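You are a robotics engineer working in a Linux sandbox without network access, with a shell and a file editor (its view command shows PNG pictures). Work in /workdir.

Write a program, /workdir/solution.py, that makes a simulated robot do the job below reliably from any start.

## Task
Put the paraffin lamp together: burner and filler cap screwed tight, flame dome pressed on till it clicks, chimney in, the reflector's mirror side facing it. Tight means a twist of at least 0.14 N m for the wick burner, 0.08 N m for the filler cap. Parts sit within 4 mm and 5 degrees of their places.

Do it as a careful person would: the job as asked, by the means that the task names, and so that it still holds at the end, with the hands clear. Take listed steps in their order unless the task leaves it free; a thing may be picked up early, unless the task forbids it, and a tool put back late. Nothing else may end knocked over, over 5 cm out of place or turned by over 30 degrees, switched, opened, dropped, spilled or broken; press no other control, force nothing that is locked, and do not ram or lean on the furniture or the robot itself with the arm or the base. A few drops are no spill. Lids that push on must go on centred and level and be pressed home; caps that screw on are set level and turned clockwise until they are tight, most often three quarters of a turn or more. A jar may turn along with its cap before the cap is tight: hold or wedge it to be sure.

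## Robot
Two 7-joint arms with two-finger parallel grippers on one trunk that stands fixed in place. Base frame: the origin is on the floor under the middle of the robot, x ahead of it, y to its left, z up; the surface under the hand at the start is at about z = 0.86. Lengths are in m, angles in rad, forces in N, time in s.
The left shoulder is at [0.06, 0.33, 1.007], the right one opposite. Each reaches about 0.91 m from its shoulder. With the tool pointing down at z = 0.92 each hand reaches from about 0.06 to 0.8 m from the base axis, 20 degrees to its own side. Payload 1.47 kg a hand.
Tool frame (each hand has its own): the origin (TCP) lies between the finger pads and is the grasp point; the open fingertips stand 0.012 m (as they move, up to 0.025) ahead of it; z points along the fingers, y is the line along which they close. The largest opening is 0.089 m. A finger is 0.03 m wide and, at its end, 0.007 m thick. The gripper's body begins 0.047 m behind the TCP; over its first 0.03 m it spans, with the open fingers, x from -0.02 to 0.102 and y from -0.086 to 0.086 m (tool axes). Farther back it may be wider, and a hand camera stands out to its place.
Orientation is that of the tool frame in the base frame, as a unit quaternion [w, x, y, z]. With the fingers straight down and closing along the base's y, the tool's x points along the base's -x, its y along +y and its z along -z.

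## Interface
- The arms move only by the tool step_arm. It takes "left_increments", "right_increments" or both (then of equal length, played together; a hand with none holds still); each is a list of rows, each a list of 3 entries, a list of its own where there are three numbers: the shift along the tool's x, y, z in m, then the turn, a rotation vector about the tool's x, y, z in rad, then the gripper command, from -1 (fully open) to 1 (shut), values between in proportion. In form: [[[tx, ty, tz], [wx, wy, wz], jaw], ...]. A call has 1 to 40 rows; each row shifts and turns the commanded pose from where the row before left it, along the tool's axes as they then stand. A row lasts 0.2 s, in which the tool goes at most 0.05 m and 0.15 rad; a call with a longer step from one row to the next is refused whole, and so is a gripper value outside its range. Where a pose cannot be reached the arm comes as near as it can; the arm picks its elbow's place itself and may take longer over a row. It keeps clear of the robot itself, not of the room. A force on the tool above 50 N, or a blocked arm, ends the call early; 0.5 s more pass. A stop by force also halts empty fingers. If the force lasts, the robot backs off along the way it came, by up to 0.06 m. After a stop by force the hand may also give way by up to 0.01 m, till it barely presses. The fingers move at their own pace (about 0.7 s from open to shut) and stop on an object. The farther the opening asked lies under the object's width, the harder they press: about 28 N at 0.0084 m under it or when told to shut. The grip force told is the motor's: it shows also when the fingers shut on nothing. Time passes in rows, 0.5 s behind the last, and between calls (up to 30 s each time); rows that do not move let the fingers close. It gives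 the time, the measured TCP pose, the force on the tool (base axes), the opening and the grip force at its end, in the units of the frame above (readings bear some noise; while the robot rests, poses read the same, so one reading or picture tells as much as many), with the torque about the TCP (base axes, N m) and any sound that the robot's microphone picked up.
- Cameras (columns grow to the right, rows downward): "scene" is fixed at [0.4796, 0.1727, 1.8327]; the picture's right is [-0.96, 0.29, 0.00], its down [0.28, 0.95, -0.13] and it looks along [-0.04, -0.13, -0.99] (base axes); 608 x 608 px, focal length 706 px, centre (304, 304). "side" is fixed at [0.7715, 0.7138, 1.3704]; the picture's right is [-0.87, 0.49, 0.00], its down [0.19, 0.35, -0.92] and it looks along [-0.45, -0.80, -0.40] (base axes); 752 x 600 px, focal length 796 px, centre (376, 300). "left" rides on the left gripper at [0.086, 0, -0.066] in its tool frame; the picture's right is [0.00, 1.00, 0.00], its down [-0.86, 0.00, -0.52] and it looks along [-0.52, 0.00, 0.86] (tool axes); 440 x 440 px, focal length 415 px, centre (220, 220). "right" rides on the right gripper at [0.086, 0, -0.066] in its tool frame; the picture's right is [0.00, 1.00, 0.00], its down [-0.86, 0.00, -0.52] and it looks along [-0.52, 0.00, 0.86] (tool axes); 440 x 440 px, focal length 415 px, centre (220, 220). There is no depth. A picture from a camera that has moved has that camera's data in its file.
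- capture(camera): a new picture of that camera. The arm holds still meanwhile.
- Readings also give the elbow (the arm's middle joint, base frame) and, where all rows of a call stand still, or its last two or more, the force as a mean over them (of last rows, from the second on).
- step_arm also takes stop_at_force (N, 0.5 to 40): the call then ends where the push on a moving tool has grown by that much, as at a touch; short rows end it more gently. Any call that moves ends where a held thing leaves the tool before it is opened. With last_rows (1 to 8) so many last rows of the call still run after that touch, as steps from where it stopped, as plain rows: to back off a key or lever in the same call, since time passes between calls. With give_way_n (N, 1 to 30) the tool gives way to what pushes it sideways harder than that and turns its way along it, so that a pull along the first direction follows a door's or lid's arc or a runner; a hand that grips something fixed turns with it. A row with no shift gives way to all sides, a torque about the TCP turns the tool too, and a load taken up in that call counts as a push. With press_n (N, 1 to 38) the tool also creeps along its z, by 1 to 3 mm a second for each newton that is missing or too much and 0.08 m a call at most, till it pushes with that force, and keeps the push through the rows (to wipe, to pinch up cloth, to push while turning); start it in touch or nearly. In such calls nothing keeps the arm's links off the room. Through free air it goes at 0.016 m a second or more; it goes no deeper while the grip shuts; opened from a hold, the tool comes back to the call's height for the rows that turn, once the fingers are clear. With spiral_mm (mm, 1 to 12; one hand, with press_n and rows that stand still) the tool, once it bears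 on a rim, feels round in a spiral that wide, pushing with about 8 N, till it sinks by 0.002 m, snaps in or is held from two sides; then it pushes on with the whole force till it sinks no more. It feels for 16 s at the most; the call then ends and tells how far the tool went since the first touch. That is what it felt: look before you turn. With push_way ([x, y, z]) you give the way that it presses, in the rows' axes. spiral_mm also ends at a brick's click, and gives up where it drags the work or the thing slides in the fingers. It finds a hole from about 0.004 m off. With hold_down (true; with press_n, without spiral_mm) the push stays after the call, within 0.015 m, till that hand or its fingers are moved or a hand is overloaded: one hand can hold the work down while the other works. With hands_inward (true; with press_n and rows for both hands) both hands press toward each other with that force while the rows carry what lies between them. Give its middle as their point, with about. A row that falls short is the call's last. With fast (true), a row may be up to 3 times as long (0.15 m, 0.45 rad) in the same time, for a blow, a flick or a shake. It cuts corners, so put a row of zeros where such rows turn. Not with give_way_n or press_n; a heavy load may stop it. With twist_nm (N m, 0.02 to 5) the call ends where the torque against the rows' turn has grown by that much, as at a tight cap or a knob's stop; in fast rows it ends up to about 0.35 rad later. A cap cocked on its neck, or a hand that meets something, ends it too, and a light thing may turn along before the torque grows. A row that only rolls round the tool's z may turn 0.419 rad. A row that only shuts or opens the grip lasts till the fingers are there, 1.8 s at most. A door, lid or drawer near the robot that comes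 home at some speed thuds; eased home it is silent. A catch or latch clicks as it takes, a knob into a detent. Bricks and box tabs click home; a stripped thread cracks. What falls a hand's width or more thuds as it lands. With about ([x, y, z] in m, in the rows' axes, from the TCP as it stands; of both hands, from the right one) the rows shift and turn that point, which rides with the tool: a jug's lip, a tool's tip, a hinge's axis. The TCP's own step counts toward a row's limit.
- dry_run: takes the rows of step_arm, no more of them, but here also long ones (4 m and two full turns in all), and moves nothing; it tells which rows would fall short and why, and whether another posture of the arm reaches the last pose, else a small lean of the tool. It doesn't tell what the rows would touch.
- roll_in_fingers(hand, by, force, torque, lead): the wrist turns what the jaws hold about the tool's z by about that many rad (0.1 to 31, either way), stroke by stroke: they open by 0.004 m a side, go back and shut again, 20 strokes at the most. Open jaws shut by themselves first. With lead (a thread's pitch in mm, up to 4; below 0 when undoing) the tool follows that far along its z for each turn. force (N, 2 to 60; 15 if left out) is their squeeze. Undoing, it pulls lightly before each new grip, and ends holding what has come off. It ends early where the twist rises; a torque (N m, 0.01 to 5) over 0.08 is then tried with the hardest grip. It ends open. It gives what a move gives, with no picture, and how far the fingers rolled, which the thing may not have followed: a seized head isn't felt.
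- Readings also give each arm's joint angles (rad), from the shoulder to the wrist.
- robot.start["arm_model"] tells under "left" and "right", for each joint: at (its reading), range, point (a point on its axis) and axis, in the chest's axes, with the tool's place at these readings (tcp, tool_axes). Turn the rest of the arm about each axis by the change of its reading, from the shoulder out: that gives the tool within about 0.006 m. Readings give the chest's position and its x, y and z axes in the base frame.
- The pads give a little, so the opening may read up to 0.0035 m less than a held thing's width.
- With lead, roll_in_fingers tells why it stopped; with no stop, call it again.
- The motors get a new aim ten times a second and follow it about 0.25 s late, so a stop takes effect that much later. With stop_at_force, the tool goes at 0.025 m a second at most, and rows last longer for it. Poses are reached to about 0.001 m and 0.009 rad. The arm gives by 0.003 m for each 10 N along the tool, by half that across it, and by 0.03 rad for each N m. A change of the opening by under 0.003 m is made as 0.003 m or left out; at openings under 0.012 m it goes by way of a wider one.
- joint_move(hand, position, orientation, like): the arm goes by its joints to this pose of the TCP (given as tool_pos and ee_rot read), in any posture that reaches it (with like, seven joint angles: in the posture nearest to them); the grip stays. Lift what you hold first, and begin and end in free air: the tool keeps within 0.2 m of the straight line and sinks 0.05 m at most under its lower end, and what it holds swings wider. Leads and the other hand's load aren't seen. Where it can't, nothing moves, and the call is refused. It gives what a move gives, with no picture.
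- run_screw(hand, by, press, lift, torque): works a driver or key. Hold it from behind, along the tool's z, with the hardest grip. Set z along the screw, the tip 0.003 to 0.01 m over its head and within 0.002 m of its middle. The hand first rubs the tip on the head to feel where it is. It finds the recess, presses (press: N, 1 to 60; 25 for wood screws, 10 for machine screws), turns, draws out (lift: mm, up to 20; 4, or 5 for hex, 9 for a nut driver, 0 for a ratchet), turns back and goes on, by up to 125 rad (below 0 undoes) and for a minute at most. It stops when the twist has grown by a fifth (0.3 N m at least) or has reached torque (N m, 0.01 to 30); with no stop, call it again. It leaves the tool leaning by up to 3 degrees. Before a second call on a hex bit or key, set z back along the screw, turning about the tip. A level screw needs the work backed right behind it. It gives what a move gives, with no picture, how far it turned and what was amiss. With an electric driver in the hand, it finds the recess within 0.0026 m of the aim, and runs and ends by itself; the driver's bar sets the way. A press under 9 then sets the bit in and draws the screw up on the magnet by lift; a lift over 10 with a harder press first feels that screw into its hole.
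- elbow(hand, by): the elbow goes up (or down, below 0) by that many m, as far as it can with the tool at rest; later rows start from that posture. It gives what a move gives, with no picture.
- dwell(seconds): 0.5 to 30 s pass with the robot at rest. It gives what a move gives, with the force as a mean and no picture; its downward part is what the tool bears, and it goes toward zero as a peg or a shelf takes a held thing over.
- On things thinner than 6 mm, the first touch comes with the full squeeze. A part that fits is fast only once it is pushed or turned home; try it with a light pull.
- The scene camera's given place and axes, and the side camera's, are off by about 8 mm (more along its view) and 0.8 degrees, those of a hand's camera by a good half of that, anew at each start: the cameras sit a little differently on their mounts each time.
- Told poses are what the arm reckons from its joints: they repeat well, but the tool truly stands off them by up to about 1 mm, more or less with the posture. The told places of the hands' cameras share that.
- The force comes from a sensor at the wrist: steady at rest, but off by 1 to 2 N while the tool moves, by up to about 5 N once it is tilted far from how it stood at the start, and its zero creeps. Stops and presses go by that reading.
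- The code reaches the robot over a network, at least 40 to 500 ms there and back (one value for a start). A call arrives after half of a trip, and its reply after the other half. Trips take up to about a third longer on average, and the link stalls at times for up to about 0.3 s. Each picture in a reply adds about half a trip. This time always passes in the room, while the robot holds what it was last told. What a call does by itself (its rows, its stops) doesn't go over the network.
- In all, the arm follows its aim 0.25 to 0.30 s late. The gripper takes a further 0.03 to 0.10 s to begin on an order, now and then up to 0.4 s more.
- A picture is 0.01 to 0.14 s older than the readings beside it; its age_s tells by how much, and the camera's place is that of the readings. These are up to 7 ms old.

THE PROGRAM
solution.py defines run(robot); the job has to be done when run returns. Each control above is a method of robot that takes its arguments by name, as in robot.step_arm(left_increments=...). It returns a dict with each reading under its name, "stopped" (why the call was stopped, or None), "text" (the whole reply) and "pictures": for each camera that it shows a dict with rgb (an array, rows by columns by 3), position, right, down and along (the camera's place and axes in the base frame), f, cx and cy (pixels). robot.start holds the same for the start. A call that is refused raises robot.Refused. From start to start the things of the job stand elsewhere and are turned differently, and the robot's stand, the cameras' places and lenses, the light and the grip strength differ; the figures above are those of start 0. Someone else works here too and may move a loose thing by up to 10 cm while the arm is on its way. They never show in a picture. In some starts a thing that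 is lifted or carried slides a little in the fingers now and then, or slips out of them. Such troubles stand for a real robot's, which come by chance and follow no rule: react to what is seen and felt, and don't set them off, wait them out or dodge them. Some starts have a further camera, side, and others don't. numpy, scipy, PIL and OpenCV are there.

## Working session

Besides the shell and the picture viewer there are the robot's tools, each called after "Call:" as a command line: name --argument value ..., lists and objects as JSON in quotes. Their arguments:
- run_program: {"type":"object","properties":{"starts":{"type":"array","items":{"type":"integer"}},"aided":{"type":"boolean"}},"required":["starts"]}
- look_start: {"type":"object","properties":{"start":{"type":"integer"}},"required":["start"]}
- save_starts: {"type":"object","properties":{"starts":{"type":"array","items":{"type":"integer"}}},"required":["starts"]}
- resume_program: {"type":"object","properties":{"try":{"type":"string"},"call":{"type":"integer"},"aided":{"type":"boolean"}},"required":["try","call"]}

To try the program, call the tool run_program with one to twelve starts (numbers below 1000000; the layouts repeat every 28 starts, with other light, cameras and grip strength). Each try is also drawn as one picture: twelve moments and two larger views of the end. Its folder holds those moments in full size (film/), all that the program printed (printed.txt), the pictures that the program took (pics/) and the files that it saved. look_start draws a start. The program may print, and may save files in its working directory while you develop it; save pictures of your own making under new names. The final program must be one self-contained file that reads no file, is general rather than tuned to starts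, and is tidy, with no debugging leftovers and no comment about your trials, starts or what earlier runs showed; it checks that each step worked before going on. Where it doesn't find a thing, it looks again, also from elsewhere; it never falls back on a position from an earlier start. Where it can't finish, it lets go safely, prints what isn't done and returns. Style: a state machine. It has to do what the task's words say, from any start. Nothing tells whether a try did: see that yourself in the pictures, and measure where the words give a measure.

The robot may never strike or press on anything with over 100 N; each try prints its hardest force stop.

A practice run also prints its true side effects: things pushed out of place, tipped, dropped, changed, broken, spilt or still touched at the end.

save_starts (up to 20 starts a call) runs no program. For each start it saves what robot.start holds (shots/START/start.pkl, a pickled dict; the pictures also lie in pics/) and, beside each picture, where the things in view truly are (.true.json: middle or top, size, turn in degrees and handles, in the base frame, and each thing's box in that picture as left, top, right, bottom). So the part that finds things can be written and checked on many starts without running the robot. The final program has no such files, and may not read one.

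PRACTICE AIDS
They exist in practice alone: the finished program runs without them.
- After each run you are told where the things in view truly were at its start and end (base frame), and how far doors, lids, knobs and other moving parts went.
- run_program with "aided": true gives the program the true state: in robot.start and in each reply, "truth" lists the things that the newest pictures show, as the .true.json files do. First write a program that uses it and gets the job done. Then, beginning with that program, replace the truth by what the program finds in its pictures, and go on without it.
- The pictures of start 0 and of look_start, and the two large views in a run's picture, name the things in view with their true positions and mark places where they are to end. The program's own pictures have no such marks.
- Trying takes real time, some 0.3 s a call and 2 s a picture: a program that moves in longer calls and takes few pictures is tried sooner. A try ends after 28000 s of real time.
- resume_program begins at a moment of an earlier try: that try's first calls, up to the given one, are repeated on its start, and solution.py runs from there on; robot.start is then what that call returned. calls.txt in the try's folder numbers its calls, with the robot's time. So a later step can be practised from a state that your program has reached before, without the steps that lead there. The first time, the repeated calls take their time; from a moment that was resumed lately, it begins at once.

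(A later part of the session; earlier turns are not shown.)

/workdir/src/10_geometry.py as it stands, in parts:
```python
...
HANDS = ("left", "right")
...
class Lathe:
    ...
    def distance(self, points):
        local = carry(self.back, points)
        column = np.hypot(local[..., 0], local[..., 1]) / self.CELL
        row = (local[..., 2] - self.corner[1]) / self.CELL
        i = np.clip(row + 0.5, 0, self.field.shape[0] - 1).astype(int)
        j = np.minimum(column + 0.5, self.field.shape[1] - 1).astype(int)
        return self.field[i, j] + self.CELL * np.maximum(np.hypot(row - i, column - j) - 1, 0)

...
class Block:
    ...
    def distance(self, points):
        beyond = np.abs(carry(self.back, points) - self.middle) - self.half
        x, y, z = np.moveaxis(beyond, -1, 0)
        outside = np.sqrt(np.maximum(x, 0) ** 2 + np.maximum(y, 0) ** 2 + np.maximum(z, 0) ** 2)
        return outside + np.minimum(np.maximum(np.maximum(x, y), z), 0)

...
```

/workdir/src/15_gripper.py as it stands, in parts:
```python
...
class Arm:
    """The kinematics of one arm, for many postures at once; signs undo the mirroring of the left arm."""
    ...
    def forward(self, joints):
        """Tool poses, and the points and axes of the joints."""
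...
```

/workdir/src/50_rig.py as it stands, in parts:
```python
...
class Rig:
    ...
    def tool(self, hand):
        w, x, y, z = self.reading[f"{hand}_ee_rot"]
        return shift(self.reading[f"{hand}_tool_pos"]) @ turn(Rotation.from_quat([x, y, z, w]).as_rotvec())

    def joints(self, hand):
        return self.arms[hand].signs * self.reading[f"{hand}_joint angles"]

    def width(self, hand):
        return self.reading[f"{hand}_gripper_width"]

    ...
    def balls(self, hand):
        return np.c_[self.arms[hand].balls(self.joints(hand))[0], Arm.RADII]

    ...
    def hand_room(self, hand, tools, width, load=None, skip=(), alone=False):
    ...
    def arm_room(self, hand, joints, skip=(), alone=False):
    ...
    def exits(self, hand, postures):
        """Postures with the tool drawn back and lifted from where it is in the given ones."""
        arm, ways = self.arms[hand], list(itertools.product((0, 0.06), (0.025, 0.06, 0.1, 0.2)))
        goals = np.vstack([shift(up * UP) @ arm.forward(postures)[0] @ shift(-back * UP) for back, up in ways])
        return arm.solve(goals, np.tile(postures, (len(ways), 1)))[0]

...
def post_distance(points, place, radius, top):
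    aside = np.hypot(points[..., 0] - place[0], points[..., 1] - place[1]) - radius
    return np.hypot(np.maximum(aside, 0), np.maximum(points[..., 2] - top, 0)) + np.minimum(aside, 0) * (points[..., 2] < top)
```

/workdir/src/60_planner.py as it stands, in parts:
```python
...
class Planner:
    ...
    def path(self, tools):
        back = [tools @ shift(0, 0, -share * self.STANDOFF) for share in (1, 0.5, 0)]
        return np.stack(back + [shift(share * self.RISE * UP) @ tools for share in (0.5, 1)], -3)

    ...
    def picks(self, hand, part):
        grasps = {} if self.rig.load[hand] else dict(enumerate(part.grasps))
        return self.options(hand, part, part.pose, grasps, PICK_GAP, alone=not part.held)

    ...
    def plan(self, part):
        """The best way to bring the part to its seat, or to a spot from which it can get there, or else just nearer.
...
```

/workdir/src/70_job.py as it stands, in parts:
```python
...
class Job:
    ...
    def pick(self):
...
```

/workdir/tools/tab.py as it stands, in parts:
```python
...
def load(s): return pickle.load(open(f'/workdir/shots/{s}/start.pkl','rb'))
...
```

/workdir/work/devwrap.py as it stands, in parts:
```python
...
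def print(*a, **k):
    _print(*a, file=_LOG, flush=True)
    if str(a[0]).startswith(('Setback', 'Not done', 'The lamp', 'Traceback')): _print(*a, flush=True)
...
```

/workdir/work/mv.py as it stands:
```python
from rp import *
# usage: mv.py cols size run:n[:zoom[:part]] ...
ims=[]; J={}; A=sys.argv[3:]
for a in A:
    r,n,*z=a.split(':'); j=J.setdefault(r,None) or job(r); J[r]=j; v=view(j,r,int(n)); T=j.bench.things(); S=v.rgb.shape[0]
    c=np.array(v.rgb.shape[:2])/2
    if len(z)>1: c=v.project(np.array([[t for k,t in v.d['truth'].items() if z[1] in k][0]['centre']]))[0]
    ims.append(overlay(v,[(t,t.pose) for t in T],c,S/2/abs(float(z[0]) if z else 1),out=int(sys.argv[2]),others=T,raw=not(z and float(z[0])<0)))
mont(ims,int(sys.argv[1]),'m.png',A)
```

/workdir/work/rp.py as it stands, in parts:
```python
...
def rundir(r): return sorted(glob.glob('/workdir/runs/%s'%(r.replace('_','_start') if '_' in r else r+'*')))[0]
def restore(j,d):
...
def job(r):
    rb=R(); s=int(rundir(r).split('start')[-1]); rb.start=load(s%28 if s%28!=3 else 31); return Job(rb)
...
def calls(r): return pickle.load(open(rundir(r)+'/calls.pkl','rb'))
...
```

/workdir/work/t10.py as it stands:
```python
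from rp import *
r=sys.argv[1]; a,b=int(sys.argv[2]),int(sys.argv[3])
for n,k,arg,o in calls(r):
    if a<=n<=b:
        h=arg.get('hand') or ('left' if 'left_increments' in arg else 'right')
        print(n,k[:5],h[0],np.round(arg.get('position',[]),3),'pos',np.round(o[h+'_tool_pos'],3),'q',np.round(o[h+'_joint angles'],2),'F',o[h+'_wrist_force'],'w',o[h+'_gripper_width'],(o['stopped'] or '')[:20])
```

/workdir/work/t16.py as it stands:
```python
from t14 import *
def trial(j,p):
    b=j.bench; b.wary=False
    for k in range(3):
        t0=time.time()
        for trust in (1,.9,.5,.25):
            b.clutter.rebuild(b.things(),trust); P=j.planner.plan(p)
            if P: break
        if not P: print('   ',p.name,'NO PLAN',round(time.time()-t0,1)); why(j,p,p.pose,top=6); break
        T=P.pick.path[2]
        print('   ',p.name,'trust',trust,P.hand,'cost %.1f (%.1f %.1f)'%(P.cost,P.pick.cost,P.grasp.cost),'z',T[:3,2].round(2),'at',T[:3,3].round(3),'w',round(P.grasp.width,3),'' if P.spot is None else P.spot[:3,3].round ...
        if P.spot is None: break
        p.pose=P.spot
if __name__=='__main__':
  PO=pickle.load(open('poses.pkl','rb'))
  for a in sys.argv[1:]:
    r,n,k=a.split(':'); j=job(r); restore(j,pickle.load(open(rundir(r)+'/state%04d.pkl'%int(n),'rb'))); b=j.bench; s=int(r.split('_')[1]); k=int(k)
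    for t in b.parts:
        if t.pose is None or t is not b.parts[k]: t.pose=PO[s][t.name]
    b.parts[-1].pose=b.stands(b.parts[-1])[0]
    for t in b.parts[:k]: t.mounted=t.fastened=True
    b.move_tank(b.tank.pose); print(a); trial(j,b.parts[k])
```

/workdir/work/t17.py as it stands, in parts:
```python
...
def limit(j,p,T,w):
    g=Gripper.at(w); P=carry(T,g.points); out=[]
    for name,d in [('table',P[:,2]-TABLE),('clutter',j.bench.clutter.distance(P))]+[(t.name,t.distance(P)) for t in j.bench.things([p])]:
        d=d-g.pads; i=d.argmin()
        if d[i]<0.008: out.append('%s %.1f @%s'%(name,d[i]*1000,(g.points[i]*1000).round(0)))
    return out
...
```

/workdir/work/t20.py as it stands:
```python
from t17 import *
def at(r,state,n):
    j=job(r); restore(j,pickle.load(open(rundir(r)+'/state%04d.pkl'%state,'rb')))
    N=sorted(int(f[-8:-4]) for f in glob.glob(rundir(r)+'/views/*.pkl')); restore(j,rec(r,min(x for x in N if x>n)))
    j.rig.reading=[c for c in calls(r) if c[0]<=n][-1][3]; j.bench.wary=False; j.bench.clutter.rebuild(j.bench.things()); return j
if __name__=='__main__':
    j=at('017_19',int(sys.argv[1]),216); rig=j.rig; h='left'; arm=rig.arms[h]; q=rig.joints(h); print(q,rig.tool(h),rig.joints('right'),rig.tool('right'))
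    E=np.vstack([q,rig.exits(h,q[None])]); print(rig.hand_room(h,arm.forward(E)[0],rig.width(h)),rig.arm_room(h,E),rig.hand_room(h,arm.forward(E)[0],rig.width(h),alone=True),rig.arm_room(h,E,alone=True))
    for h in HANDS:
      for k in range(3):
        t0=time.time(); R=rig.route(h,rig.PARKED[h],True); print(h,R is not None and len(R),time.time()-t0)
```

```bash
cd /workdir; grep -v "RECOVER\|SURVEY\|clearing None" runs/019_start61/log.txt | awk '/TEST/{c++} c==2' | head -n 24 | cut -c1-190; echo; grep -v "RECOVER\|SURVEY\|clearing None" runs/019_start61/log.txt | tail -n 16 | cut -c1-190; echo == 54; grep -v "RECOVER\|SURVEY\|clearing None" runs/019_start54/log.txt | awk '/TEST/{c++} c==1' | cut -c1-170 | awk 'NR<14 || /Setback|True|CHOOSE/' | head -40; ls runs/019_start61/*.pkl runs/019_start54/*.pkl | tr '\n' ' ' | sed 's/runs.019_start//g'; cat work/t17.py
```

```text
 466.4   TEST: letting go at [0.622  0.0251 0.9684]
Setback: the filler cap slipped out.
 492.1   shows filler cap True [(235, 0.59), (240, 0.69)] at [0.5876 0.0074 0.881 ] tilt 179.8 | err [-0.4  0.4  0. ] tt 180
 492.1 CHOOSE filler cap #240 (681 s real)
 492.1   plan ('right', 8.1, 'tool tilt 30', 'lean 150', 0.0266, array([ 0.31, -0.05,  0.87]))
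 492.1 PICK filler cap #240 (684 s real)
Setback: no clear way for the right arm.
 510.0 CHOOSE filler cap #245 (709 s real)
 510.0   plan ('right', 8.1, 'tool tilt 30', 'lean 150', 0.0266, array([ 0.31, -0.05,  0.87]))
 510.0 PICK filler cap #245 (711 s real)
Setback: no clear way for the right arm.
 510.0 CHOOSE filler cap #246 (728 s real)
 510.0   plan ('right', 8.1, 'tool tilt 30', 'lean 150', 0.0266, array([ 0.31, -0.05,  0.87]))
 510.0 PICK filler cap #246 (731 s real)
Setback: no clear way for the right arm.
 510.0 CHOOSE filler cap #247 (742 s real)
 510.0   plan ('right', 8.1, 'tool tilt 30', 'lean 150', 0.0266, array([ 0.31, -0.05,  0.87]))
 510.0 PICK filler cap #247 (744 s real)
Setback: no clear way for the right arm.
 510.0 CHOOSE filler cap #248 (757 s real)
 510.0   plan ('right', 8.1, 'tool tilt 30', 'lean 150', 0.0266, array([ 0.31, -0.05,  0.87]))
 510.0 PICK filler cap #248 (761 s real)
Setback: no clear way for the right arm.
 510.0 CHOOSE filler cap #249 (776 s real)

Setback: no clear way for the right arm.
1195.0 SET_DOWN reflector #577 (1673 s real)
1195.0 CARRY reflector #577 (1673 s real)
Setback: no clear way for the right arm.
1195.0 SET_DOWN reflector #577 (1674 s real)
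1195.0 LET_GO reflector #577 (1674 s real)
1208.5    #578 step_arm stop: TOUCH heard: None
1209.6    #579 step_arm stop: None heard: thud, thud
1212.3 FINISH reflector #580 (1697 s real)
Setback: no clear way for the right arm.
1216.1 FINISH reflector #582 (1703 s real)
Setback: no clear way for the right arm.
1221.2 FINISH reflector #584 (1710 s real)
Setback: no clear way for the right arm.
1226.1 REPORT reflector #586 (1716 s real)
Not done: filler cap, reflector.
== 54
 198.0   TEST: letting go at [ 0.5141 -0.2332  0.9927]
Setback: the wick burner slipped out.
 218.4   rejected wick burner #108 at [ 0.6263 -0.2756  0.8993] tilt 157.6 | err [ 3.3 -4.6 -3.7] tt 124
 224.9   rejected wick burner #111 at [ 0.4779 -0.2648  0.886 ] tilt 166.9 | err [-145.1    6.2  -17. ] tt 124
 238.5   rejected wick burner #119 at [ 0.6051 -0.4753  0.8872] tilt 81.7 | err [ -17.9 -204.3  -15.8] tt 124
 251.3   rejected wick burner #127 at [ 0.4818 -0.4576  0.886 ] tilt 155.9 | err [-141.2 -186.6  -17. ] tt 124
 262.2   rejected wick burner #134 at [ 0.604  -0.5616  0.8888] tilt 75.4 | err [ -19.  -290.6  -14.2] tt 124
 279.0   rejected wick burner #143 at [ 0.7166 -0.0918  0.9003] tilt 74.5 | err [ 93.6 179.2  -2.7] tt 124
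 306.7   shows wick burner False [(156, 0.36), (159, 0.33)] at [0.9427 0.4882 0.904 ] tilt 16.1 | err [319.7 759.2   1. ] tt 124
 312.5   shows wick burner False [(156, 0.35), (159, 0.23), (162, 0.34)] at [0.9486 0.4912 0.8998] tilt 17.6 | err [325.6 762.2  -3.2] tt 124
 323.9   shows wick burner False [(156, 0.36), (159, 0.3), (162, 0.34), (166, 0.23)] at [0.945  0.4889 0.9023] tilt 17.5 | err [322.  759.9  -0.7] tt 124
 323.9   rejected wick burner #166 at [0.9264 0.491  0.8876] tilt 150.1 | err [303.4 762.  -15.4] tt 124
 349.7   rejected wick burner #176 at [ 0.5754 -0.4623  0.8889] tilt 63.9 | err [ -47.6 -191.3  -14.1] tt 124
Setback: the wick burner is not to be found.
Setback: the wick burner is not to be found.
Setback: the wick burner is not to be found.
Setback: the wick burner is not to be found.
Setback: the wick burner is not to be found.
1183.6   shows wick burner True [(576, 0.72), (580, 0.53), (584, 0.69)] at [ 0.6214 -0.271   0.9053] tilt 123.5 | err [-1.6  0.   2.3] tt 124
1183.6 CHOOSE wick burner #584 (1493 s real)
1367.3 CHOOSE filler cap #661 (1767 s real)
54/calls.pkl 54/state0086.pkl 54/state0584.pkl 54/state0661.pkl 54/state0688.pkl 54/state0703.pkl 54/state0716.pkl 54/state0729.pkl 54/state0742.pkl 54/state0755.pkl 54/state0768.pkl 54/state0781.pkl 54/state0794.pkl 54/state0820.pkl 54/state0849.pkl 54/state0906.pkl 54/state0944.pkl 54/state0994.pkl 54/state1037.pkl 54/state1049.pkl 54/state1094.pkl 61/calls.pkl 61/state0092.pkl 61/state0120.pkl 61/state0137.pkl 61/state0211.pkl 61/state0240.pkl 61/state0245.pkl 61/state0246.pkl 61/state0247.pkl 61/state0248.pkl 61/state0249.pkl 61/state0250.pkl 61/state0251.pkl 61/state0252.pkl 61/state0342.pkl 61/state0407.pkl 61/state0433.pkl 61/state0453.pkl 61/state0494.pkl 61/state0523.pkl 61/state0550.pkl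 61/state0561.pkl 61/state0586.pkl from t16 import *
PO=pickle.load(open('poses.pkl','rb'))
def prep(a):
    r,n,k=a.split(':'); j=job(r); restore(j,pickle.load(open(rundir(r)+'/state%04d.pkl'%int(n),'rb'))); b=j.bench; s=int(r.split('_')[1]); k=int(k)
    for t in b.parts:
        if t.pose is None or t is not b.parts[k]: t.pose=PO[s][t.name]
    b.parts[-1].pose=b.stands(b.parts[-1])[0]
    for t in b.parts[:k]: t.mounted=t.fastened=True
    b.move_tank(b.tank.pose); b.wary=False; b.clutter.rebuild(b.things(),0.9); return j,b,b.parts[k]
def limit(j,p,T,w):
    g=Gripper.at(w); P=carry(T,g.points); out=[]
    for name,d in [('table',P[:,2]-TABLE),('clutter',j.bench.clutter.distance(P))]+[(t.name,t.distance(P)) for t in j.bench.things([p])]:
        d=d-g.pads; i=d.argmin()
        if d[i]<0.008: out.append('%s %.1f @%s'%(name,d[i]*1000,(g.points[i]*1000).round(0)))
    return out
if __name__=='__main__':
    j,b,p=prep('016_27:154:1'); print(p.pose[:3,3],b.stands(b.parts[-1])[0][:3,3])
    for n,g in enumerate(p.grasps):
        if g.pose[2,2]<-0.999:
            tools=p.pose@np.array([yaw(s) for s in p.spins])@g.pose; room=j.rig.hand_room('left',tools,g.width+PICK_GAP,skip=[p],alone=True); i=room.argmax()
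            print(n,(g.pose[:3,3]*1000).round(0),round(g.cost,2),tools[i][:3,0].round(2),tools[i][:3,3].round(3),limit(j,p,tools[i],g.width+PICK_GAP))
    j,b,p=prep('016_31:130:3')
    for n,g in enumerate(p.grasps):
        if abs(g.width-0.0498)<1e-3:
            tools=p.pose@np.array([yaw(s) for s in p.spins])@g.pose; room=j.rig.hand_room('left',tools,g.width+PICK_GAP,skip=[p],alone=True); i=room.argmax()
            print(n,(g.pose[:3,3]*1000).round(0),round(g.cost,2),tools[i][:3,2].round(2),tools[i][:3,3].round(3),limit(j,p,tools[i],g.width+PICK_GAP))
    c=b.clutter; h=((c.field<-0.015)*np.arange(1,46)).max(2); print(np.round(c.CORNER[1]+0.01*np.arange(62,82),2)); 
    for i in range(56,72): print('%.2f'%(c.CORNER[0]+0.01*i),' '.join('%2d'%x for x in h[i,62:82]))
```

```bash
cd /workdir/work; export OMP_NUM_THREADS=1; cat > t23.py <<'E'
from t20 import *
j=job('019_61'); restore(j,pickle.load(open(rundir('019_61')+'/state0245.pkl','rb'))); b=j.bench; b.wary=False; p=b.parts[1]; rig=j.rig
pl=j.planner.plan(p); h=pl.hand; q=pl.pick.joints[0]; arm=rig.arms[h]; print(h,q,pl.pick.path[0])
E=np.vstack([q,rig.exits(h,q[None])]); print(rig.width(h), rig.hand_room(h,arm.forward(E)[0],rig.width(h)),rig.arm_room(h,E)); print(limit(j,p,pl.pick.path[0],rig.width(h)))
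print({h:{n:round(m.cost,1) for n,m in j.planner.picks(h,p).items()} for h in HANDS})
j=job('019_61'); restore(j,pickle.load(open(rundir('019_61')+'/state0561.pkl','rb'))); b=j.bench; b.wary=False; rig=j.rig; p=b.parts[4]
for n in (572,573,577,586):
  rig.reading=[c for c in calls('019_61') if c[0]<=n][-1][3]; rig.load={h:None for h in HANDS}; p.pose=None
  for h in HANDS:
    q=rig.joints(h); arm=rig.arms[h]; print(n,h,q,rig.tool(h)[:3,3],rig.tool(h)[:3,2]); E=np.vstack([q,rig.exits(h,q[None])]); print('  ',rig.hand_room(h,arm.forward(E)[0],rig.width(h)),rig.arm_room(h,E)); print('  alone',rig.hand_room(h,arm.forward(E)[0],rig.width(h),alone=True),rig.arm_room(h,E,alone=True))
E
python t23.py; grep -v "RECOVER\|SURVEY\|clearing None" ../runs/019_start61/log.txt | tail -n 42 | head -26 | cut -c1-100; python t10.py 019_61 562 586 | cut -c1-170; python mv.py 4 440 019_54:108 019_54:576 019_54:584 019_54:688 019_61:240 019_61:567 019_53:278 019_53:274
```

```text
right [ 0.9206  0.6389 -0.8556  1.4593  0.9993  1.4384  1.1825] [[ 0.2496 -0.9581 -0.1409  0.6004]
 [-0.8292 -0.2866  0.48   -0.0361]
 [-0.5002 -0.003  -0.8659  0.9565]
 [ 0.      0.      0.      1.    ]]
0.0404 [ 0.0211  0.023   0.0166  0.0074  0.0502  0.003  -0.0009  0.0191 -0.027 ] [ 0.0103  0.0045  0.0047  0.0035 -0.0163  0.002   0.0004 -0.0035 -0.067 ]
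[]
{'left': {np.int64(64): np.float64(1.8)}, 'right': {np.int64(1): np.float64(1.7), np.int64(64): np.float64(1.6)}}
572 left [-1.173  0.106 -0.269  2.238  1.096  2.039 -2.468] [0.3208 0.0917 1.0509] [ 0.7084  0.7058 -0.0024]
   [0.0453 0.039  0.018  0.0049 0.0197 0.0482 0.0486 0.0349 0.0008] [ 0.0204  0.0171  0.0128  0.0083 -0.0257 -0.0104 -0.0141 -0.0198 -0.046 ]
  alone [0.0453 0.045  0.0451 0.0551 0.1423 0.0482 0.0509 0.0806 0.1064] [ 0.0204  0.0171  0.0128  0.0083 -0.0002 -0.0104 -0.0141 -0.0198 -0.0297]
572 right [ 1.016  0.403 -0.623  1.335  1.22   1.843 -1.85 ] [0.3878 0.1348 1.1603] [-0.6112  0.6116 -0.5024]
   [0.0268 0.0454 0.0476 0.0652 0.0852 0.0506 0.0653 0.0933 0.1051] [ 0.019   0.0178  0.015   0.0145 -0.062   0.0119  0.0057 -0.0287 -0.077 ]
  alone [0.0268 0.0454 0.0799 0.1194 0.0852 0.0729 0.1077 0.1353 0.1051] [ 0.019   0.0178  0.015   0.0145 -0.062   0.0119  0.0057 -0.0287 -0.077 ]
573 left [-1.173  0.106 -0.269  2.238  1.096  2.039 -2.468] [0.321  0.0922 1.0508] [ 0.7071  0.7071 -0.0005]
   [0.0453 0.045  0.0451 0.02   0.0029 0.0482 0.0505 0.033  0.0076] [ 0.0204  0.0171  0.0128  0.0083 -0.0226 -0.0104 -0.0141 -0.0198 -0.0423]
  alone [0.0453 0.045  0.0451 0.0551 0.1423 0.0482 0.0509 0.0806 0.1064] [ 0.0204  0.0171  0.0128  0.0083 -0.0002 -0.0104 -0.0141 -0.0198 -0.0297]
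573 right [ 0.96   0.421 -0.599  1.19   1.251  1.908 -1.745] [0.3879 0.1342 1.2052] [-0.6109  0.611  -0.5035]
   [0.047  0.051  0.0687 0.1013 0.1495 0.0725 0.0939 0.1199 0.0948] [ 0.0163  0.0138  0.0134 -0.0013 -0.0331  0.003  -0.0331 -0.038  -0.077 ]
  alone [0.0652 0.0899 0.1245 0.1641 0.1529 0.1179 0.124  0.1362 0.0948] [ 0.0163  0.0138  0.0134 -0.0013 -0.0331  0.003  -0.0331 -0.038  -0.077 ]
577 left [ 1.009 -0.546  0.026  1.646  0.005  2.101 -0.017] [0.171  0.5244 1.2583] [-0.0235 -0.0552 -0.9982]
   [0.2915 0.2946 0.2954 0.2878 0.235  0.2878 0.2732 0.2587 0.1727] [0.0564 0.07   0.0944 0.1217 0.1217 0.1209 0.1217 0.1217 0.1218]
  alone [0.2954 0.2954 0.2954 0.2878 0.235  0.2878 0.2732 0.2587 0.1727] [0.0564 0.07   0.0944 0.1217 0.1217 0.1209 0.1217 0.1217 0.1218]
577 right [ 0.96   0.421 -0.6    1.192  1.251  1.908 -1.745] [0.3878 0.1343 1.205 ] [-0.6109  0.611  -0.5035]
   [0.0644 0.0891 0.1237 0.1634 0.1799 0.1172 0.125  0.1374 0.0966] [ 0.0163  0.0138  0.0135 -0.0009 -0.0214  0.0031 -0.0331 -0.038  -0.077 ]
  alone [0.0644 0.0891 0.1237 0.1634 0.1799 0.1172 0.125  0.1374 0.0966] [ 0.0163  0.0138  0.0135 -0.0009 -0.0214  0.0031 -0.0331 -0.038  -0.077 ]
586 left [ 1.007 -0.548  0.023  1.648  0.012  2.101 -0.019] [0.171  0.5243 1.2579] [-0.0299 -0.052  -0.9982]
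   [0.2954 0.2954 0.2954 0.2878 0.2411 0.2878 0.2732 0.2609 0.1827] [0.0561 0.0696 0.0939 0.1217 0.1217 0.1202 0.1217 0.1217 0.1217]
  alone [0.2954 0.2954 0.2954 0.2878 0.2411 0.2878 0.2732 0.2609 0.1827] [0.0561 0.0696 0.0939 0.1217 0.1217 0.1202 0.1217 0.1217 0.1217]
586 right [ 0.691  0.585 -0.504  0.749  1.4    2.091 -1.531] [0.4152 0.107  1.272 ] [-0.6112  0.6116 -0.5024]
   [0.1292 0.1401 0.077  0.1431 0.1819 0.0547 0.0693 0.1392 0.086 ] [-0.0024 -0.022  -0.0625 -0.038  -0.0446 -0.082  -0.082  -0.057  -0.097 ]
  alone [0.1292 0.1401 0.077  0.1431 0.1819 0.0547 0.0693 0.1392 0.086 ] [-0.0024 -0.022  -0.0625 -0.038  -0.0446 -0.082  -0.082  -0.057  -0.097 ]
1136.7   hold left 0.0199 part in tool [-5. -0. 23.] [1. 0. 0.]
1138.2 CARRY reflector #558 (1560 s real)
1146.1 CHOOSE reflector #561 (1572 s real)
1146.1   plan ('right', 2.1, 'tool tilt 60', 'lean 60', 0.0137, None)
1146.1 PICK reflector #561 (1572 s real)
1158.4   confirm #567 [-0.6  0.9  0.2] at [0.3766 0.147  1.1237] tilt 0.0 | err [-0.4 -0.  -1.3] tt 
1167.0   hold right 0.0137 part in tool [-90.9   4.8  71.5] [ 0.866  0.    -0.5  ]
1168.5 CARRY reflector #573 (1607 s real)
Setback: no clear way for the right arm.
1168.5 SET_DOWN reflector #573 (1618 s real)
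1168.5 CARRY reflector #573 (1618 s real)
Setback: no clear way for the right arm.
1168.5 SET_DOWN reflector #573 (1626 s real)
1168.5 CARRY reflector #573 (1626 s real)
Setback: no clear way for the right arm.
1195.0 SET_DOWN reflector #577 (1667 s real)
1195.0 CARRY reflector #577 (1667 s real)
Setback: no clear way for the right arm.
1195.0 SET_DOWN reflector #577 (1669 s real)
1195.0 CARRY reflector #577 (1669 s real)
Setback: no clear way for the right arm.
1195.0 SET_DOWN reflector #577 (1670 s real)
1195.0 CARRY reflector #577 (1671 s real)
Setback: no clear way for the right arm.
1195.0 SET_DOWN reflector #577 (1672 s real)
1195.0 CARRY reflector #577 (1672 s real)
562 step_ r [] pos [ 0.171 -0.524  1.258] q [-1.01 -0.55 -0.02  1.65 -0.01  2.1   0.02] F [-0.9, 0.6, 0.4] w 0.0276 
563 joint r [ 0.268 -0.348  1.422] pos [ 0.268 -0.347  1.421] q [-0.05 -0.56 -0.32  1.27  0.49  2.05 -0.3 ] F [-0.6, 0.7, 0.2] w 0.0276 
564 joint r [ 0.138 -0.271  1.59 ] pos [ 0.138 -0.271  1.591] q [ 0.93 -0.59 -0.62  0.91  0.97  1.98 -0.61] F [-1.2, 0.6, 0.3] w 0.0276 
565 joint r [0.424 0.098 1.19 ] pos [0.424 0.098 1.19 ] q [ 0.87  0.49 -0.65  1.14  1.28  2.01 -1.81] F [-0.8, 0.7, 0.6] w 0.0276 
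566 dwell r [] pos [0.424 0.098 1.19 ] q [ 0.87  0.48 -0.65  1.14  1.28  2.01 -1.81] F [-1.0, 0.8, 0.5] w 0.0276 
568 step_ r [] pos [0.424 0.098 1.19 ] q [ 0.87  0.48 -0.65  1.14  1.28  2.01 -1.81] F [-1.0, 0.7, 0.5] w 0.0276 
569 step_ r [] pos [0.388 0.135 1.161] q [ 1.02  0.4  -0.62  1.34  1.22  1.84 -1.85] F [-0.8, 0.6, 0.4] w 0.0276 
570 step_ r [] pos [0.388 0.135 1.16 ] q [ 1.02  0.4  -0.62  1.34  1.22  1.84 -1.86] F [-0.2, 1.2, 0.4] w 0.0137 
571 step_ l [] pos [0.364 0.134 1.05 ] q [ 1.1   0.    0.2   2.36 -1.19  1.92  2.44] F [-0.9, 2.8, 3.5] w 0.0271 
572 step_ l [] pos [0.321 0.092 1.051] q [ 1.17  0.11  0.27  2.24 -1.1   2.04  2.47] F [-0.8, 2.8, 3.4] w 0.0271 
573 step_ r [] pos [0.388 0.134 1.205] q [ 0.96  0.42 -0.6   1.19  1.25  1.91 -1.74] F [-0.8, 0.7, -0.6] w 0.0137 
574 joint l [0.216 0.145 1.023] pos [0.216 0.146 1.022] q [ 0.53 -0.61  0.48  2.37 -0.07  1.62  2.56] F [0.9, 0.9, 0.0] w 0.0271 
575 joint l [0.244 0.02  1.124] pos [0.244 0.02  1.124] q [ 0.01 -1.26  0.62  2.5   0.88  1.18  2.71] F [-1.2, -1.1, 2.2] w 0.0271 
576 joint l [0.16  0.209 1.145] pos [0.159 0.21  1.145] q [-0.11 -1.3  -0.12  2.5   0.61  1.95  0.67] F [-0.5, -1.6, 1.4] w 0.0271 
577 joint l [0.171 0.524 1.258] pos [0.171 0.524 1.258] q [-1.01 -0.55 -0.03  1.65 -0.    2.1   0.02] F [0.3, -0.5, -0.1] w 0.0271 
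578 step_ r [] pos [0.388 0.135 1.093] q [ 1.05  0.41 -0.62  1.5   1.2   1.75 -1.99] F [-1.1, 0.8, 0.1] w 0.0137 stopped in row 20 (r
579 step_ r [] pos [0.388 0.134 1.093] q [ 1.05  0.41 -0.62  1.5   1.2   1.75 -1.99] F [-0.8, 0.8, 0.5] w 0.0276 
580 step_ r [] pos [0.387 0.135 1.205] q [ 0.95  0.42 -0.57  1.19  1.24  1.9  -1.74] F [-1.0, 0.8, 0.1] w 0.0276 
581 joint l [0.171 0.524 1.258] pos [0.171 0.524 1.258] q [-1.01 -0.55 -0.02  1.65 -0.01  2.1   0.02] F [0.3, -0.5, -0.1] w 0.0271 
582 step_ r [] pos [0.397 0.125 1.227] q [ 0.88  0.45 -0.56  1.08  1.28  1.96 -1.69] F [-0.9, 0.8, 0.3] w 0.0276 
583 joint l [0.171 0.524 1.258] pos [0.171 0.524 1.258] q [-1.01 -0.55 -0.02  1.65 -0.01  2.1   0.02] F [0.5, -0.5, 0.0] w 0.0271 
584 step_ r [] pos [0.406 0.116 1.249] q [ 0.8   0.51 -0.54  0.94  1.33  2.03 -1.62] F [-0.8, 0.7, 0.3] w 0.0276 
585 joint l [0.171 0.524 1.258] pos [0.171 0.524 1.258] q [-1.01 -0.55 -0.02  1.65 -0.01  2.1   0.02] F [0.4, -0.6, -0.2] w 0.0271 
586 step_ r [] pos [0.415 0.107 1.272] q [ 0.69  0.58 -0.5   0.75  1.4   2.09 -1.53] F [-0.9, 0.6, 0.1] w 0.0276 
```

View /workdir/work/m.png

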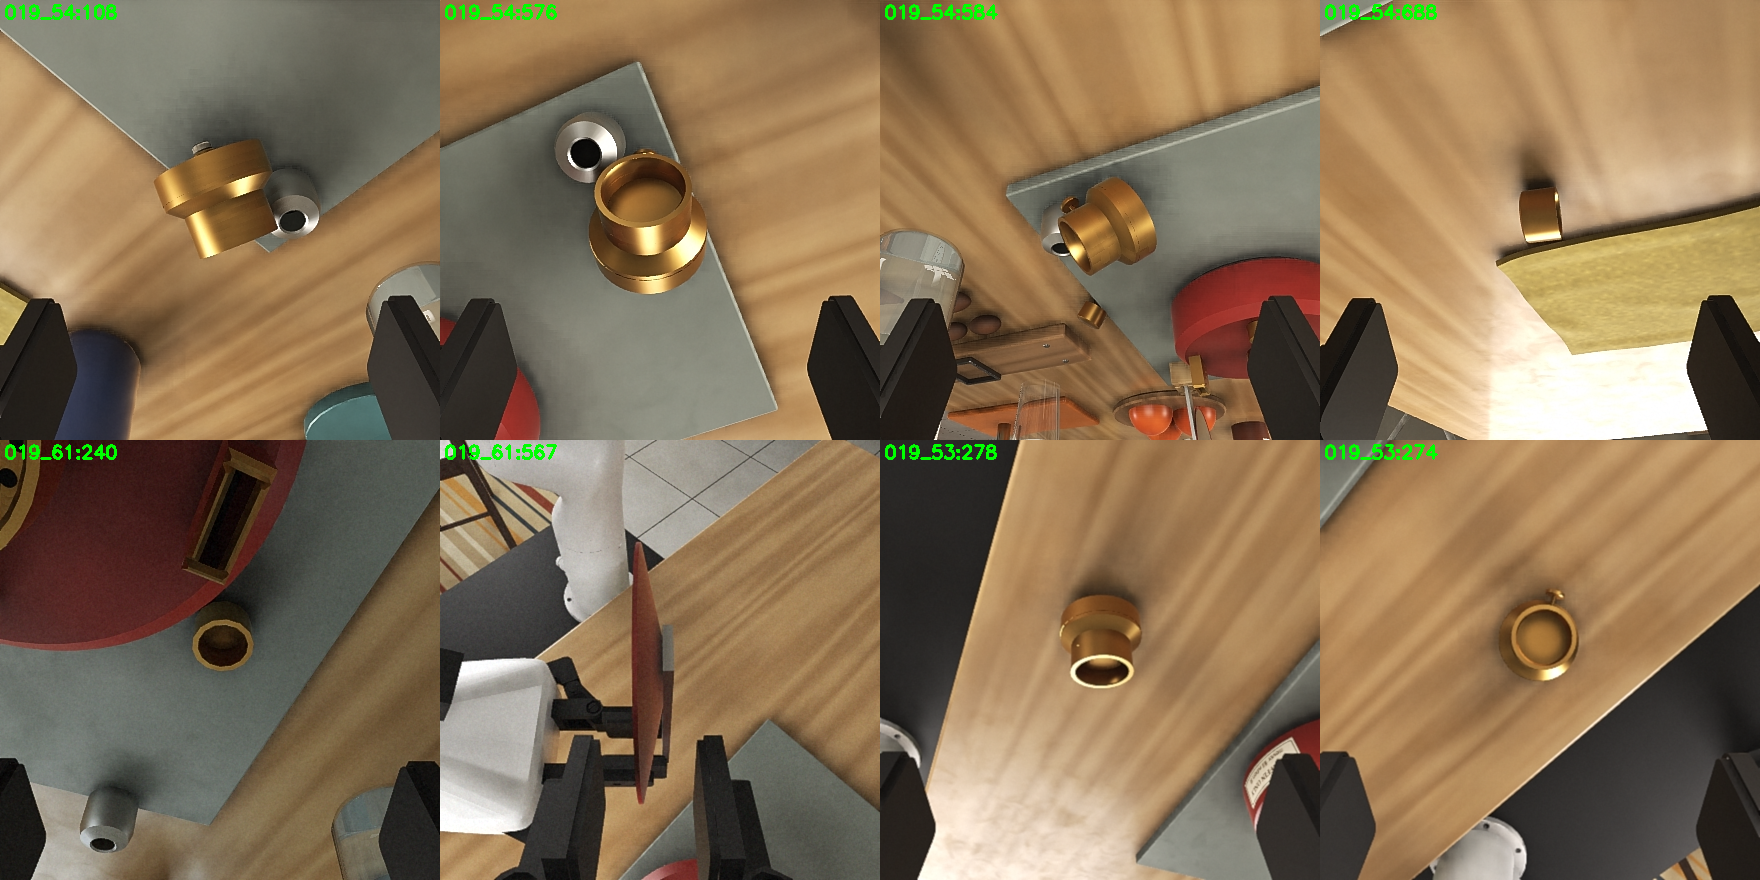

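```bash
cd /workdir/work; export OMP_NUM_THREADS=1; cat t15.py; cat ../src/42_colours.py; cat ../src/45_search.py
```

```text
from rp import *
ims=[]
for a in sys.argv[1:]:
    r,n=a.split(':'); j=job(r); restore(j,pickle.load(open(rundir(r)+'/state%04d.pkl'%int(n),'rb'))); c=j.bench.clutter
    c.rebuild(j.bench.things(),1); f1=c.field.copy(); c.rebuild(j.bench.things(),0.99); f0=c.field.copy()
    v=view(j,r,5); g=c.CORNER+0.0025*np.moveaxis(np.mgrid[:400,:640,:1],0,-1)[:,:,0]
    ims.append(sample(v.rgb,v.project(g)))
    for f in (f0,f1):
        h=((f<-0.015)*np.arange(1,46)).max(2); im=cv2.applyColorMap((h*10).clip(0,255).astype(np.uint8),cv2.COLORMAP_JET)[...,::-1]
        ims.append(cv2.resize(im,(640,400),interpolation=cv2.INTER_NEAREST))
from PIL import Image
Image.fromarray(np.vstack([np.hstack(ims[i:i+3]) for i in range(0,len(ims),3)])).resize((1500,len(ims)//3*312)).save('m.png')
def tints(view):
    """For each pixel: how warm, how green and how bright it is, as logarithms."""
    red, green, blue = np.moveaxis(cv2.GaussianBlur(view.rgb.astype(np.float32), (0, 0), 0.8) + 6, -1, 0)
    return np.dstack([np.log(red / blue), np.log(green / np.sqrt(red * blue)), np.log(green)])


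def red_pixels(view):
    red, green, blue = np.moveaxis(view.rgb.astype(np.float32), -1, 0)
    return (red - green > 0.2 * (red + green + blue)) & (green - blue < 0.25 * (red - green))


class Palette:
    """One camera's colours of the board and the table, by which its pixels are sorted."""

    def __init__(self, views, bench):
        places = grid(0.28, 0.01) + bench.board.pose[:3, 3]
        places[:, 2] = bench.support(places)
        seen = {TABLE: [], BOARD_TOP: []}
        for view in views:
            pixels = view.project(places)
            clear = view.shows(pixels) & ~view.hidden(places + 2 * MM * UP, [bench.tank])
            colours = sample(tints(view), pixels[None])[0]
            for height in seen:
                seen[height].append(colours[clear & (places[:, 2] == height)])
        self.board = np.median(np.vstack(seen[BOARD_TOP]), axis=0)
        self.table = np.median(np.vstack(seen[TABLE]), axis=0) - self.board

    def sort(self, view, board):
        """Masks of bare ground and of the parts' colours."""
        warm, green, bright = np.moveaxis(tints(view) - self.board.astype(np.float32), -1, 0)
        rough = np.hypot(*np.gradient(cv2.GaussianBlur(bright, (0, 0), 0.7)))
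        pixels = np.indices(warm.shape)[::-1].reshape(2, -1).T
        on_board = (board.distance(view.ground(pixels, BOARD_TOP)) < 2 * MM).reshape(warm.shape)
        table = ((np.abs(warm - self.table[0]) < 0.2) & (np.abs(green - self.table[1]) < 0.035)
                 & (bright > self.table[2] - 0.9) & (rough < 0.06))
        slab = on_board & (np.abs(warm) < 0.1) & (np.abs(green) < 0.025) & (rough < 0.035)
        bare = (table & ~on_board) | slab
        patches, _ = ndimage.label(ndimage.binary_opening(bare, iterations=2))
        wide = np.bincount(patches.ravel()) * view.pixel_size(board.pose[:3, 3]) ** 2 > 0.07 ** 2
        return {"bare": (patches > 0) & wide[patches], "red": red_pixels(view),
                "brass": ~bare & (green > 0.045) & (green < 0.25) & (warm > 0.55),
                "pale": ~bare & (np.abs(warm - 0.05) < 0.25) & (np.abs(green + 0.02) < 0.07)}
Guess = namedtuple("Guess", "pose offsets step sigma axes handicap", defaults=[np.eye(4), 1.0])
Sighting = namedtuple("Sighting", "evidence agreement pose estimate", defaults=[None])

FLAT = [0.01, 0.01, 0, 0, 0, 0.1]
FREE = [4 * MM, 4 * MM, 3 * MM, 0.15, 0.15, 0.15]
CALM = [3 * MM, 3 * MM, 3 * MM, 0.004, 0.004, 0.004]
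SLIPPED = [3 * MM, 2 * MM, 3 * MM, 0.004, 0.01, 0.004]
SLOTTED = [3 * MM, 3 * MM, 0.5 * MM, 0, 0.05, 0.05]


def edge_votes(thing, pose, views, offsets=np.zeros((1, 3)), tolerance=0.0, others=None):
    """For each offset of the pose: how much of the thing's edges the pictures show, and how much they could."""
    total, count = np.zeros((2, len(offsets)))
    for view in views:
        size = view.pixel_size(thing.centre(pose))
        blur = int(np.clip(2 ** np.round(np.log2(tolerance / size + 0.1)), 1, 8))
        if others is None:
            points, tangents = thing.edges(pose, view.eye, (2 + blur) * size)
        else:
            points, tangents = visible_edges(thing, pose, view, others)
        if len(points):
            votes, shown = view.votes(carry(pose, points), tangents @ pose[:3, :3].T, offsets, blur)
            total += votes.sum(1)
            count += shown.sum(1)
    return total, count + 10


def sighting(thing, pose, views, others=()):
    """Agreement is the share of the edges that show; evidence also grows with their number."""
    (total,), (count,) = edge_votes(thing, pose, views, others=others)
    return Sighting(total / np.sqrt(count), total / count, pose)


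def standing_out(part, pose, view, others):
    """How well the outline shows on its weakest side, and how much more of the colour lies inside it than around."""
    points, tangents = visible_edges(part, pose, view, others)
    if len(points) < 10:
        return 0.0, 0.0
    votes, _ = view.votes(carry(pose, points), tangents @ pose[:3, :3].T, STILL[None], 1)
    pixels, shape = view.project(carry(pose, points)), np.zeros(view.rgb.shape[:2], np.uint8)
    for body in part.bodies:
        cv2.fillConvexPoly(shape, cv2.convexHull(view.project(carry(pose, body.surface(4 * MM))).astype(np.int32)), 1)
    depth = ndimage.distance_transform_edt(shape) - ndimage.distance_transform_edt(1 - shape)
    sides = (pixels - view.project(part.centre(pose))) @ [np.cos(circle(12)), np.sin(circle(12))] > 0
    sides &= sample(depth, pixels[:, None]) < 2.5
    colour = view.masks[part.colour]
    return (((votes[0] @ sides + 1) / (sides.sum(0) + 2)).min(),
            colour[depth > 0].mean() - colour[np.abs(depth + 7) < 4].mean())


def locate(thing, guesses, views, others=(), keep=4):
    """The best sighting near any of the guesses: each is tried at its offsets, the best few are fitted."""
    found = []
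    for guess in guesses:
        total, count = edge_votes(thing, guess.pose, views, guess.offsets, guess.step)
        scores = total / np.sqrt(count) / guess.handicap
        found.append((scores.max(), shift(guess.offsets[scores.argmax()]) @ guess.pose, guess))
    sightings = []
    for _, pose, guess in sorted(found, key=lambda entry: -entry[0])[:keep]:
        estimate = Estimate(guess.sigma, pose, shift(thing.centre(pose) - guess.axes[:3, 3]) @ guess.axes)
        fit({thing: estimate}, views, others)
        seen = sighting(thing, estimate.pose, views, others)
        sightings.append(seen._replace(evidence=seen.evidence / guess.handicap, estimate=estimate))
    return max(sightings, key=lambda seen: seen.evidence)


def resting_guesses(rests, place, bench, radius, step):
    """A part's ways of resting, on each top that there is near a place."""
    guesses = []
    for height in np.unique(bench.support(place + grid(radius + 0.01, 0.005))):
        for rest in rests:
            sigma = FLAT if abs(rest[2, 2]) > 0.999 else FREE
            guesses.append(Guess(shift(place[0], place[1], height) @ rest, grid(radius, step), step, sigma))
    return guesses


def patches(part, view, mask, bench):
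    """Places where the view shows a patch of the part's colour and size that no known thing explains.

    The strongest come first; those far from the board count as weaker.
    """
    ground = bench.clutter.CORNER + 0.003 * np.moveaxis(np.mgrid[:330, :530, 7:8], 0, -1)[:, :, 0]
    pixels = view.project(ground)
    colour = sample(mask.astype(np.float32), pixels) * view.shows(pixels)
    near, around = (cv2.GaussianBlur(colour, (0, 0), share * part.size / 0.003) for share in (0.3, 0.9))
    contrast = (near - around) * (ground[..., 0] > bench.clutter.edge)
    peaks = (contrast == ndimage.maximum_filter(contrast, 9)) & (contrast > 0.04)
    contrast *= np.exp(-bench.board.distance(ground, within=1) / 0.25)
    found = []
    for pixel, place, strength in zip(pixels[peaks], ground[peaks], contrast[peaks]):
        place = view.ground(pixel, max(bench.support(place), BOARD_TOP) + 0.008)[0]
        ray = spread(place, place + 0.17 * unit(view.eye - place), 2 * MM)
        if not view.hidden(place[None])[0] and all(t.distance(ray).min() > 2 * MM for t in bench.things([part])):
            found.append((strength, place))
    return sorted(found, key=lambda patch: -patch[0])
```

```bash
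cd /workdir/work; export OMP_NUM_THREADS=1; cat > t23.py <<'E'
from t20 import *
def parts(rig,h,q):
    arm=rig.arms[h]; C=arm.balls(q)[0]
    print('  q',q,'tool',arm.forward(q)[0][0][:3,3],arm.forward(q)[0][0][:3,2])
    for pl,r,t in rig.posts: print('   post',pl,((post_distance(C,pl,r,t)-Arm.RADII)*1000).round(0))
    print('   bench',((rig.bench.distance(C,(),0.14)-Arm.RADII)*1000).round(0), 'arm',rig.arm_room(h,q[None]),'hand',rig.hand_room(h,arm.forward(q)[0],0.07))
j=job('019_61'); restore(j,pickle.load(open(rundir('019_61')+'/state0245.pkl','rb'))); b=j.bench; b.wary=False; p=b.parts[1]; rig=j.rig
parts(rig,'right',np.array([ 0.9206,0.6389,-0.8556,1.4593,0.9993,1.4384,1.1825]))
parts(rig,'right',np.array([ 0.96,0.421,-0.6,1.192,1.251,1.908,-1.745]))
parts(rig,'right',np.array([ 0.691,0.585,-0.504,0.749,1.4,2.091,-1.531]))
j=job('019_53'); restore(j,pickle.load(open(rundir('019_53')+'/state0278.pkl','rb'))); b=j.bench; b.wary=False; p=b.parts[0]; rig=j.rig; print(b.clutter.edge)
pl=j.planner.plan(p); parts(rig,pl.hand,pl.pick.joints[0]); print(pl.pick.path[0])
print({h:{int(n):round(float(m.cost),1) for n,m in j.planner.picks(h,p).items()} for h in HANDS})
E
python t23.py; python t10.py 019_53 279 288 | cut -c1-150; grep -h REFUSED ../runs/*/log.txt | cut -c10- | sort | uniq -c | sort -rn | head; grep -l REFUSED ../runs/*/log.txt; grep -n "joint_move" ../runs/019_start53/calls.txt | sed -n '150,160p' | cut -c1-200
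```

```text
  q [ 0.9206  0.6389 -0.8556  1.4593  0.9993  1.4384  1.1825] tool [ 0.6004 -0.0362  0.9564] [-0.1409  0.48   -0.8659]
   post [-0.03  0.  ] [175. 151. 128. 161. 237. 308. 371. 430. 480. 532. 579. 571. 562.]
   post [0.0599 0.33  ] [450. 414. 385. 387. 419. 452. 484. 517. 543. 588. 627. 608. 589.]
   post [ 0.0599 -0.33  ] [-70.  13.  98.  93. 210. 253. 298. 344. 384. 432. 475. 472. 470.]
   bench [10. 25. 71. 34. 86. 85. 77. 61. 38. 48. 41. 42. 29.] arm [0.0103] hand [0.0095]
  q [ 0.96   0.421 -0.6    1.192  1.251  1.908 -1.745] tool [0.388  0.1338 1.2045] [-0.611   0.611  -0.5032]
   post [-0.03  0.  ] [183. 162. 136. 149. 185. 238. 290. 341. 385. 429. 468. 445. 422.]
   post [0.0599 0.33  ] [463. 442. 429. 411. 439. 449. 462. 476. 483. 504. 522. 484. 445.]
   post [ 0.0599 -0.33  ] [-59.  30. 112. 101. 222. 272. 321. 371. 414. 459. 500. 487. 474.]
   bench [ 12.  55. 112.  61. 128. 140. 156. 177. 161. 165. 166. 143. 121.] arm [0.0118] hand [0.2403]
  q [ 0.691  0.585 -0.504  0.749  1.4    2.091 -1.531] tool [0.4152 0.1069 1.2719] [-0.6101  0.6116 -0.5038]
   post [-0.03  0.  ] [189. 178. 167. 192. 222. 277. 329. 380. 422. 462. 497. 473. 448.]
   post [0.0599 0.33  ] [462. 440. 425. 419. 453. 479. 504. 530. 549. 570. 587. 550. 510.]
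   post [ 0.0599 -0.33  ] [-67.  17. 101.  94. 219. 285. 346. 404. 453. 500. 542. 526. 510.]
   bench [ -7.   2.  63.  21. 119. 134. 150. 161. 157. 189. 181. 196. 191.] arm [-0.0068] hand [0.2455]
0.16
  q [ 1.4585  0.3254 -0.0684  1.7375 -0.3524  1.6234 -0.5632] tool [0.2218 0.0743 0.9397] [ 0.2702 -0.5447 -0.7939]
   post [-0.03  0.  ] [178. 150. 112.  68.  25.  21.  37.  66.  94. 137. 175. 168. 162.]
   post [0.0601 0.33  ] [464. 445. 434. 378. 328. 271. 214. 154.  77.  60.  40.  44.  63.]
   post [ 0.0601 -0.33  ] [-55.  37. 120. 105. 200. 227. 260. 299. 333. 379. 419. 399. 379.]
   bench [165. 257. 340. 318. 372. 349. 323. 293. 245. 233. 208. 206. 175.] arm [0.0033] hand [0.0232]
[[-0.3528  0.8958  0.2702  0.2218]
 [ 0.7112  0.4444 -0.5447  0.0743]
 [-0.608   0.     -0.7939  0.9397]
 [ 0.      0.      0.      1.    ]]
{'left': {2: 2.0, 3: 1.6, 38: 2.0, 39: 1.5, 40: 1.7, 41: 1.2}, 'right': {0: 0.5, 1: 0.4, 2: 0.5, 3: 0.4, 4: 0.7, 5: 0.5, 35: 1.7, 36: 1.0, 37: 0.8, 38: 0.8, 39: 0.6, 40: 0.7, 41: 0.5}}
279 step_ r [] pos [0.214 0.096 1.075] q [ 1.22 -0.05  0.02  1.78 -0.04  1.46 -0.71] F [-0.1, -0.4, -0.6] w 0.072 
280 joint r [0.218 0.088 1.   ] pos [0.218 0.088 1.   ] q [ 1.25  0.14  0.07  1.76 -0.21  1.54 -0.63] F [-0.4, -0.1, -0.7] w 0.072 
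281 joint r [0.219 0.081 0.968] pos [0.219 0.081 0.968] q [ 1.36  0.23  0.    1.74 -0.28  1.59 -0.6 ] F [-0.1, 0.0, -1.0] w 0.072 
282 joint r [0.221 0.078 0.953] pos [0.22  0.077 0.954] q [ 1.37  0.28  0.    1.74 -0.33  1.61 -0.56] F [0.0, -0.5, -0.2] w 0.072 
283 joint r [0.221 0.075 0.969] pos [0.221 0.075 0.969] q [ 1.39  0.29  0.01  1.69 -0.36  1.68 -0.57] F [0.1, -0.5, -0.3] w 0.072 
284 joint r [0.222 0.075 0.962] pos [0.222 0.075 0.962] q [ 1.38  0.3   0.01  1.7  -0.36  1.67 -0.56] F [0.1, -0.1, -0.6] w 0.072 
285 joint r [0.222 0.075 0.958] pos [0.221 0.075 0.958] q [ 1.38  0.31  0.01  1.7  -0.36  1.67 -0.56] F [0.2, -0.3, -0.1] w 0.072 
286 joint r [0.229 0.087 0.956] pos [0.229 0.087 0.956] q [ 1.36  0.3   0.01  1.7  -0.33  1.61 -0.56] F [0.4, -0.3, -0.8] w 0.072 
287 joint r [0.225 0.081 0.947] pos [0.226 0.081 0.947] q [ 1.37  0.31  0.01  1.72 -0.35  1.62 -0.56] F [-0.1, -0.1, -0.4] w 0.072 
288 joint r [ 0.426 -0.314  1.129] pos [ 0.426 -0.313  1.129] q [ 0.15 -0.12  0.02  1.68 -0.17  1.86 -0.27] F [0.1, -0.1, -0.3] w 0.072 
    105  REFUSED joint_move it found no way there; nothing moved
../runs/016_start13/log.txt
../runs/016_start21/log.txt
../runs/016_start31/log.txt
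../runs/017_start27/log.txt
../runs/017_start31/log.txt
../runs/018_start24/log.txt
../runs/018_start25/log.txt
../runs/019_start51/log.txt
../runs/019_start53/log.txt
../runs/019_start60/log.txt
312:312 575.9 s joint_move
313:313 578.0 s joint_move
316:316 585.7 s joint_move
317:317 587.4 s joint_move
318:318 588.6 s joint_move
319:319 590.5 s joint_move
320:320 591.4 s joint_move
321:321 592.4 s joint_move
322:322 593.4 s joint_move
323:323 594.4 s joint_move
324:324 595.2 s joint_move
```

```bash
cd /workdir/work; export OMP_NUM_THREADS=1; python t15.py 019_61:245 019_53:278 019_54:688 019_64:510 && echo ok
```

```text
ok
```

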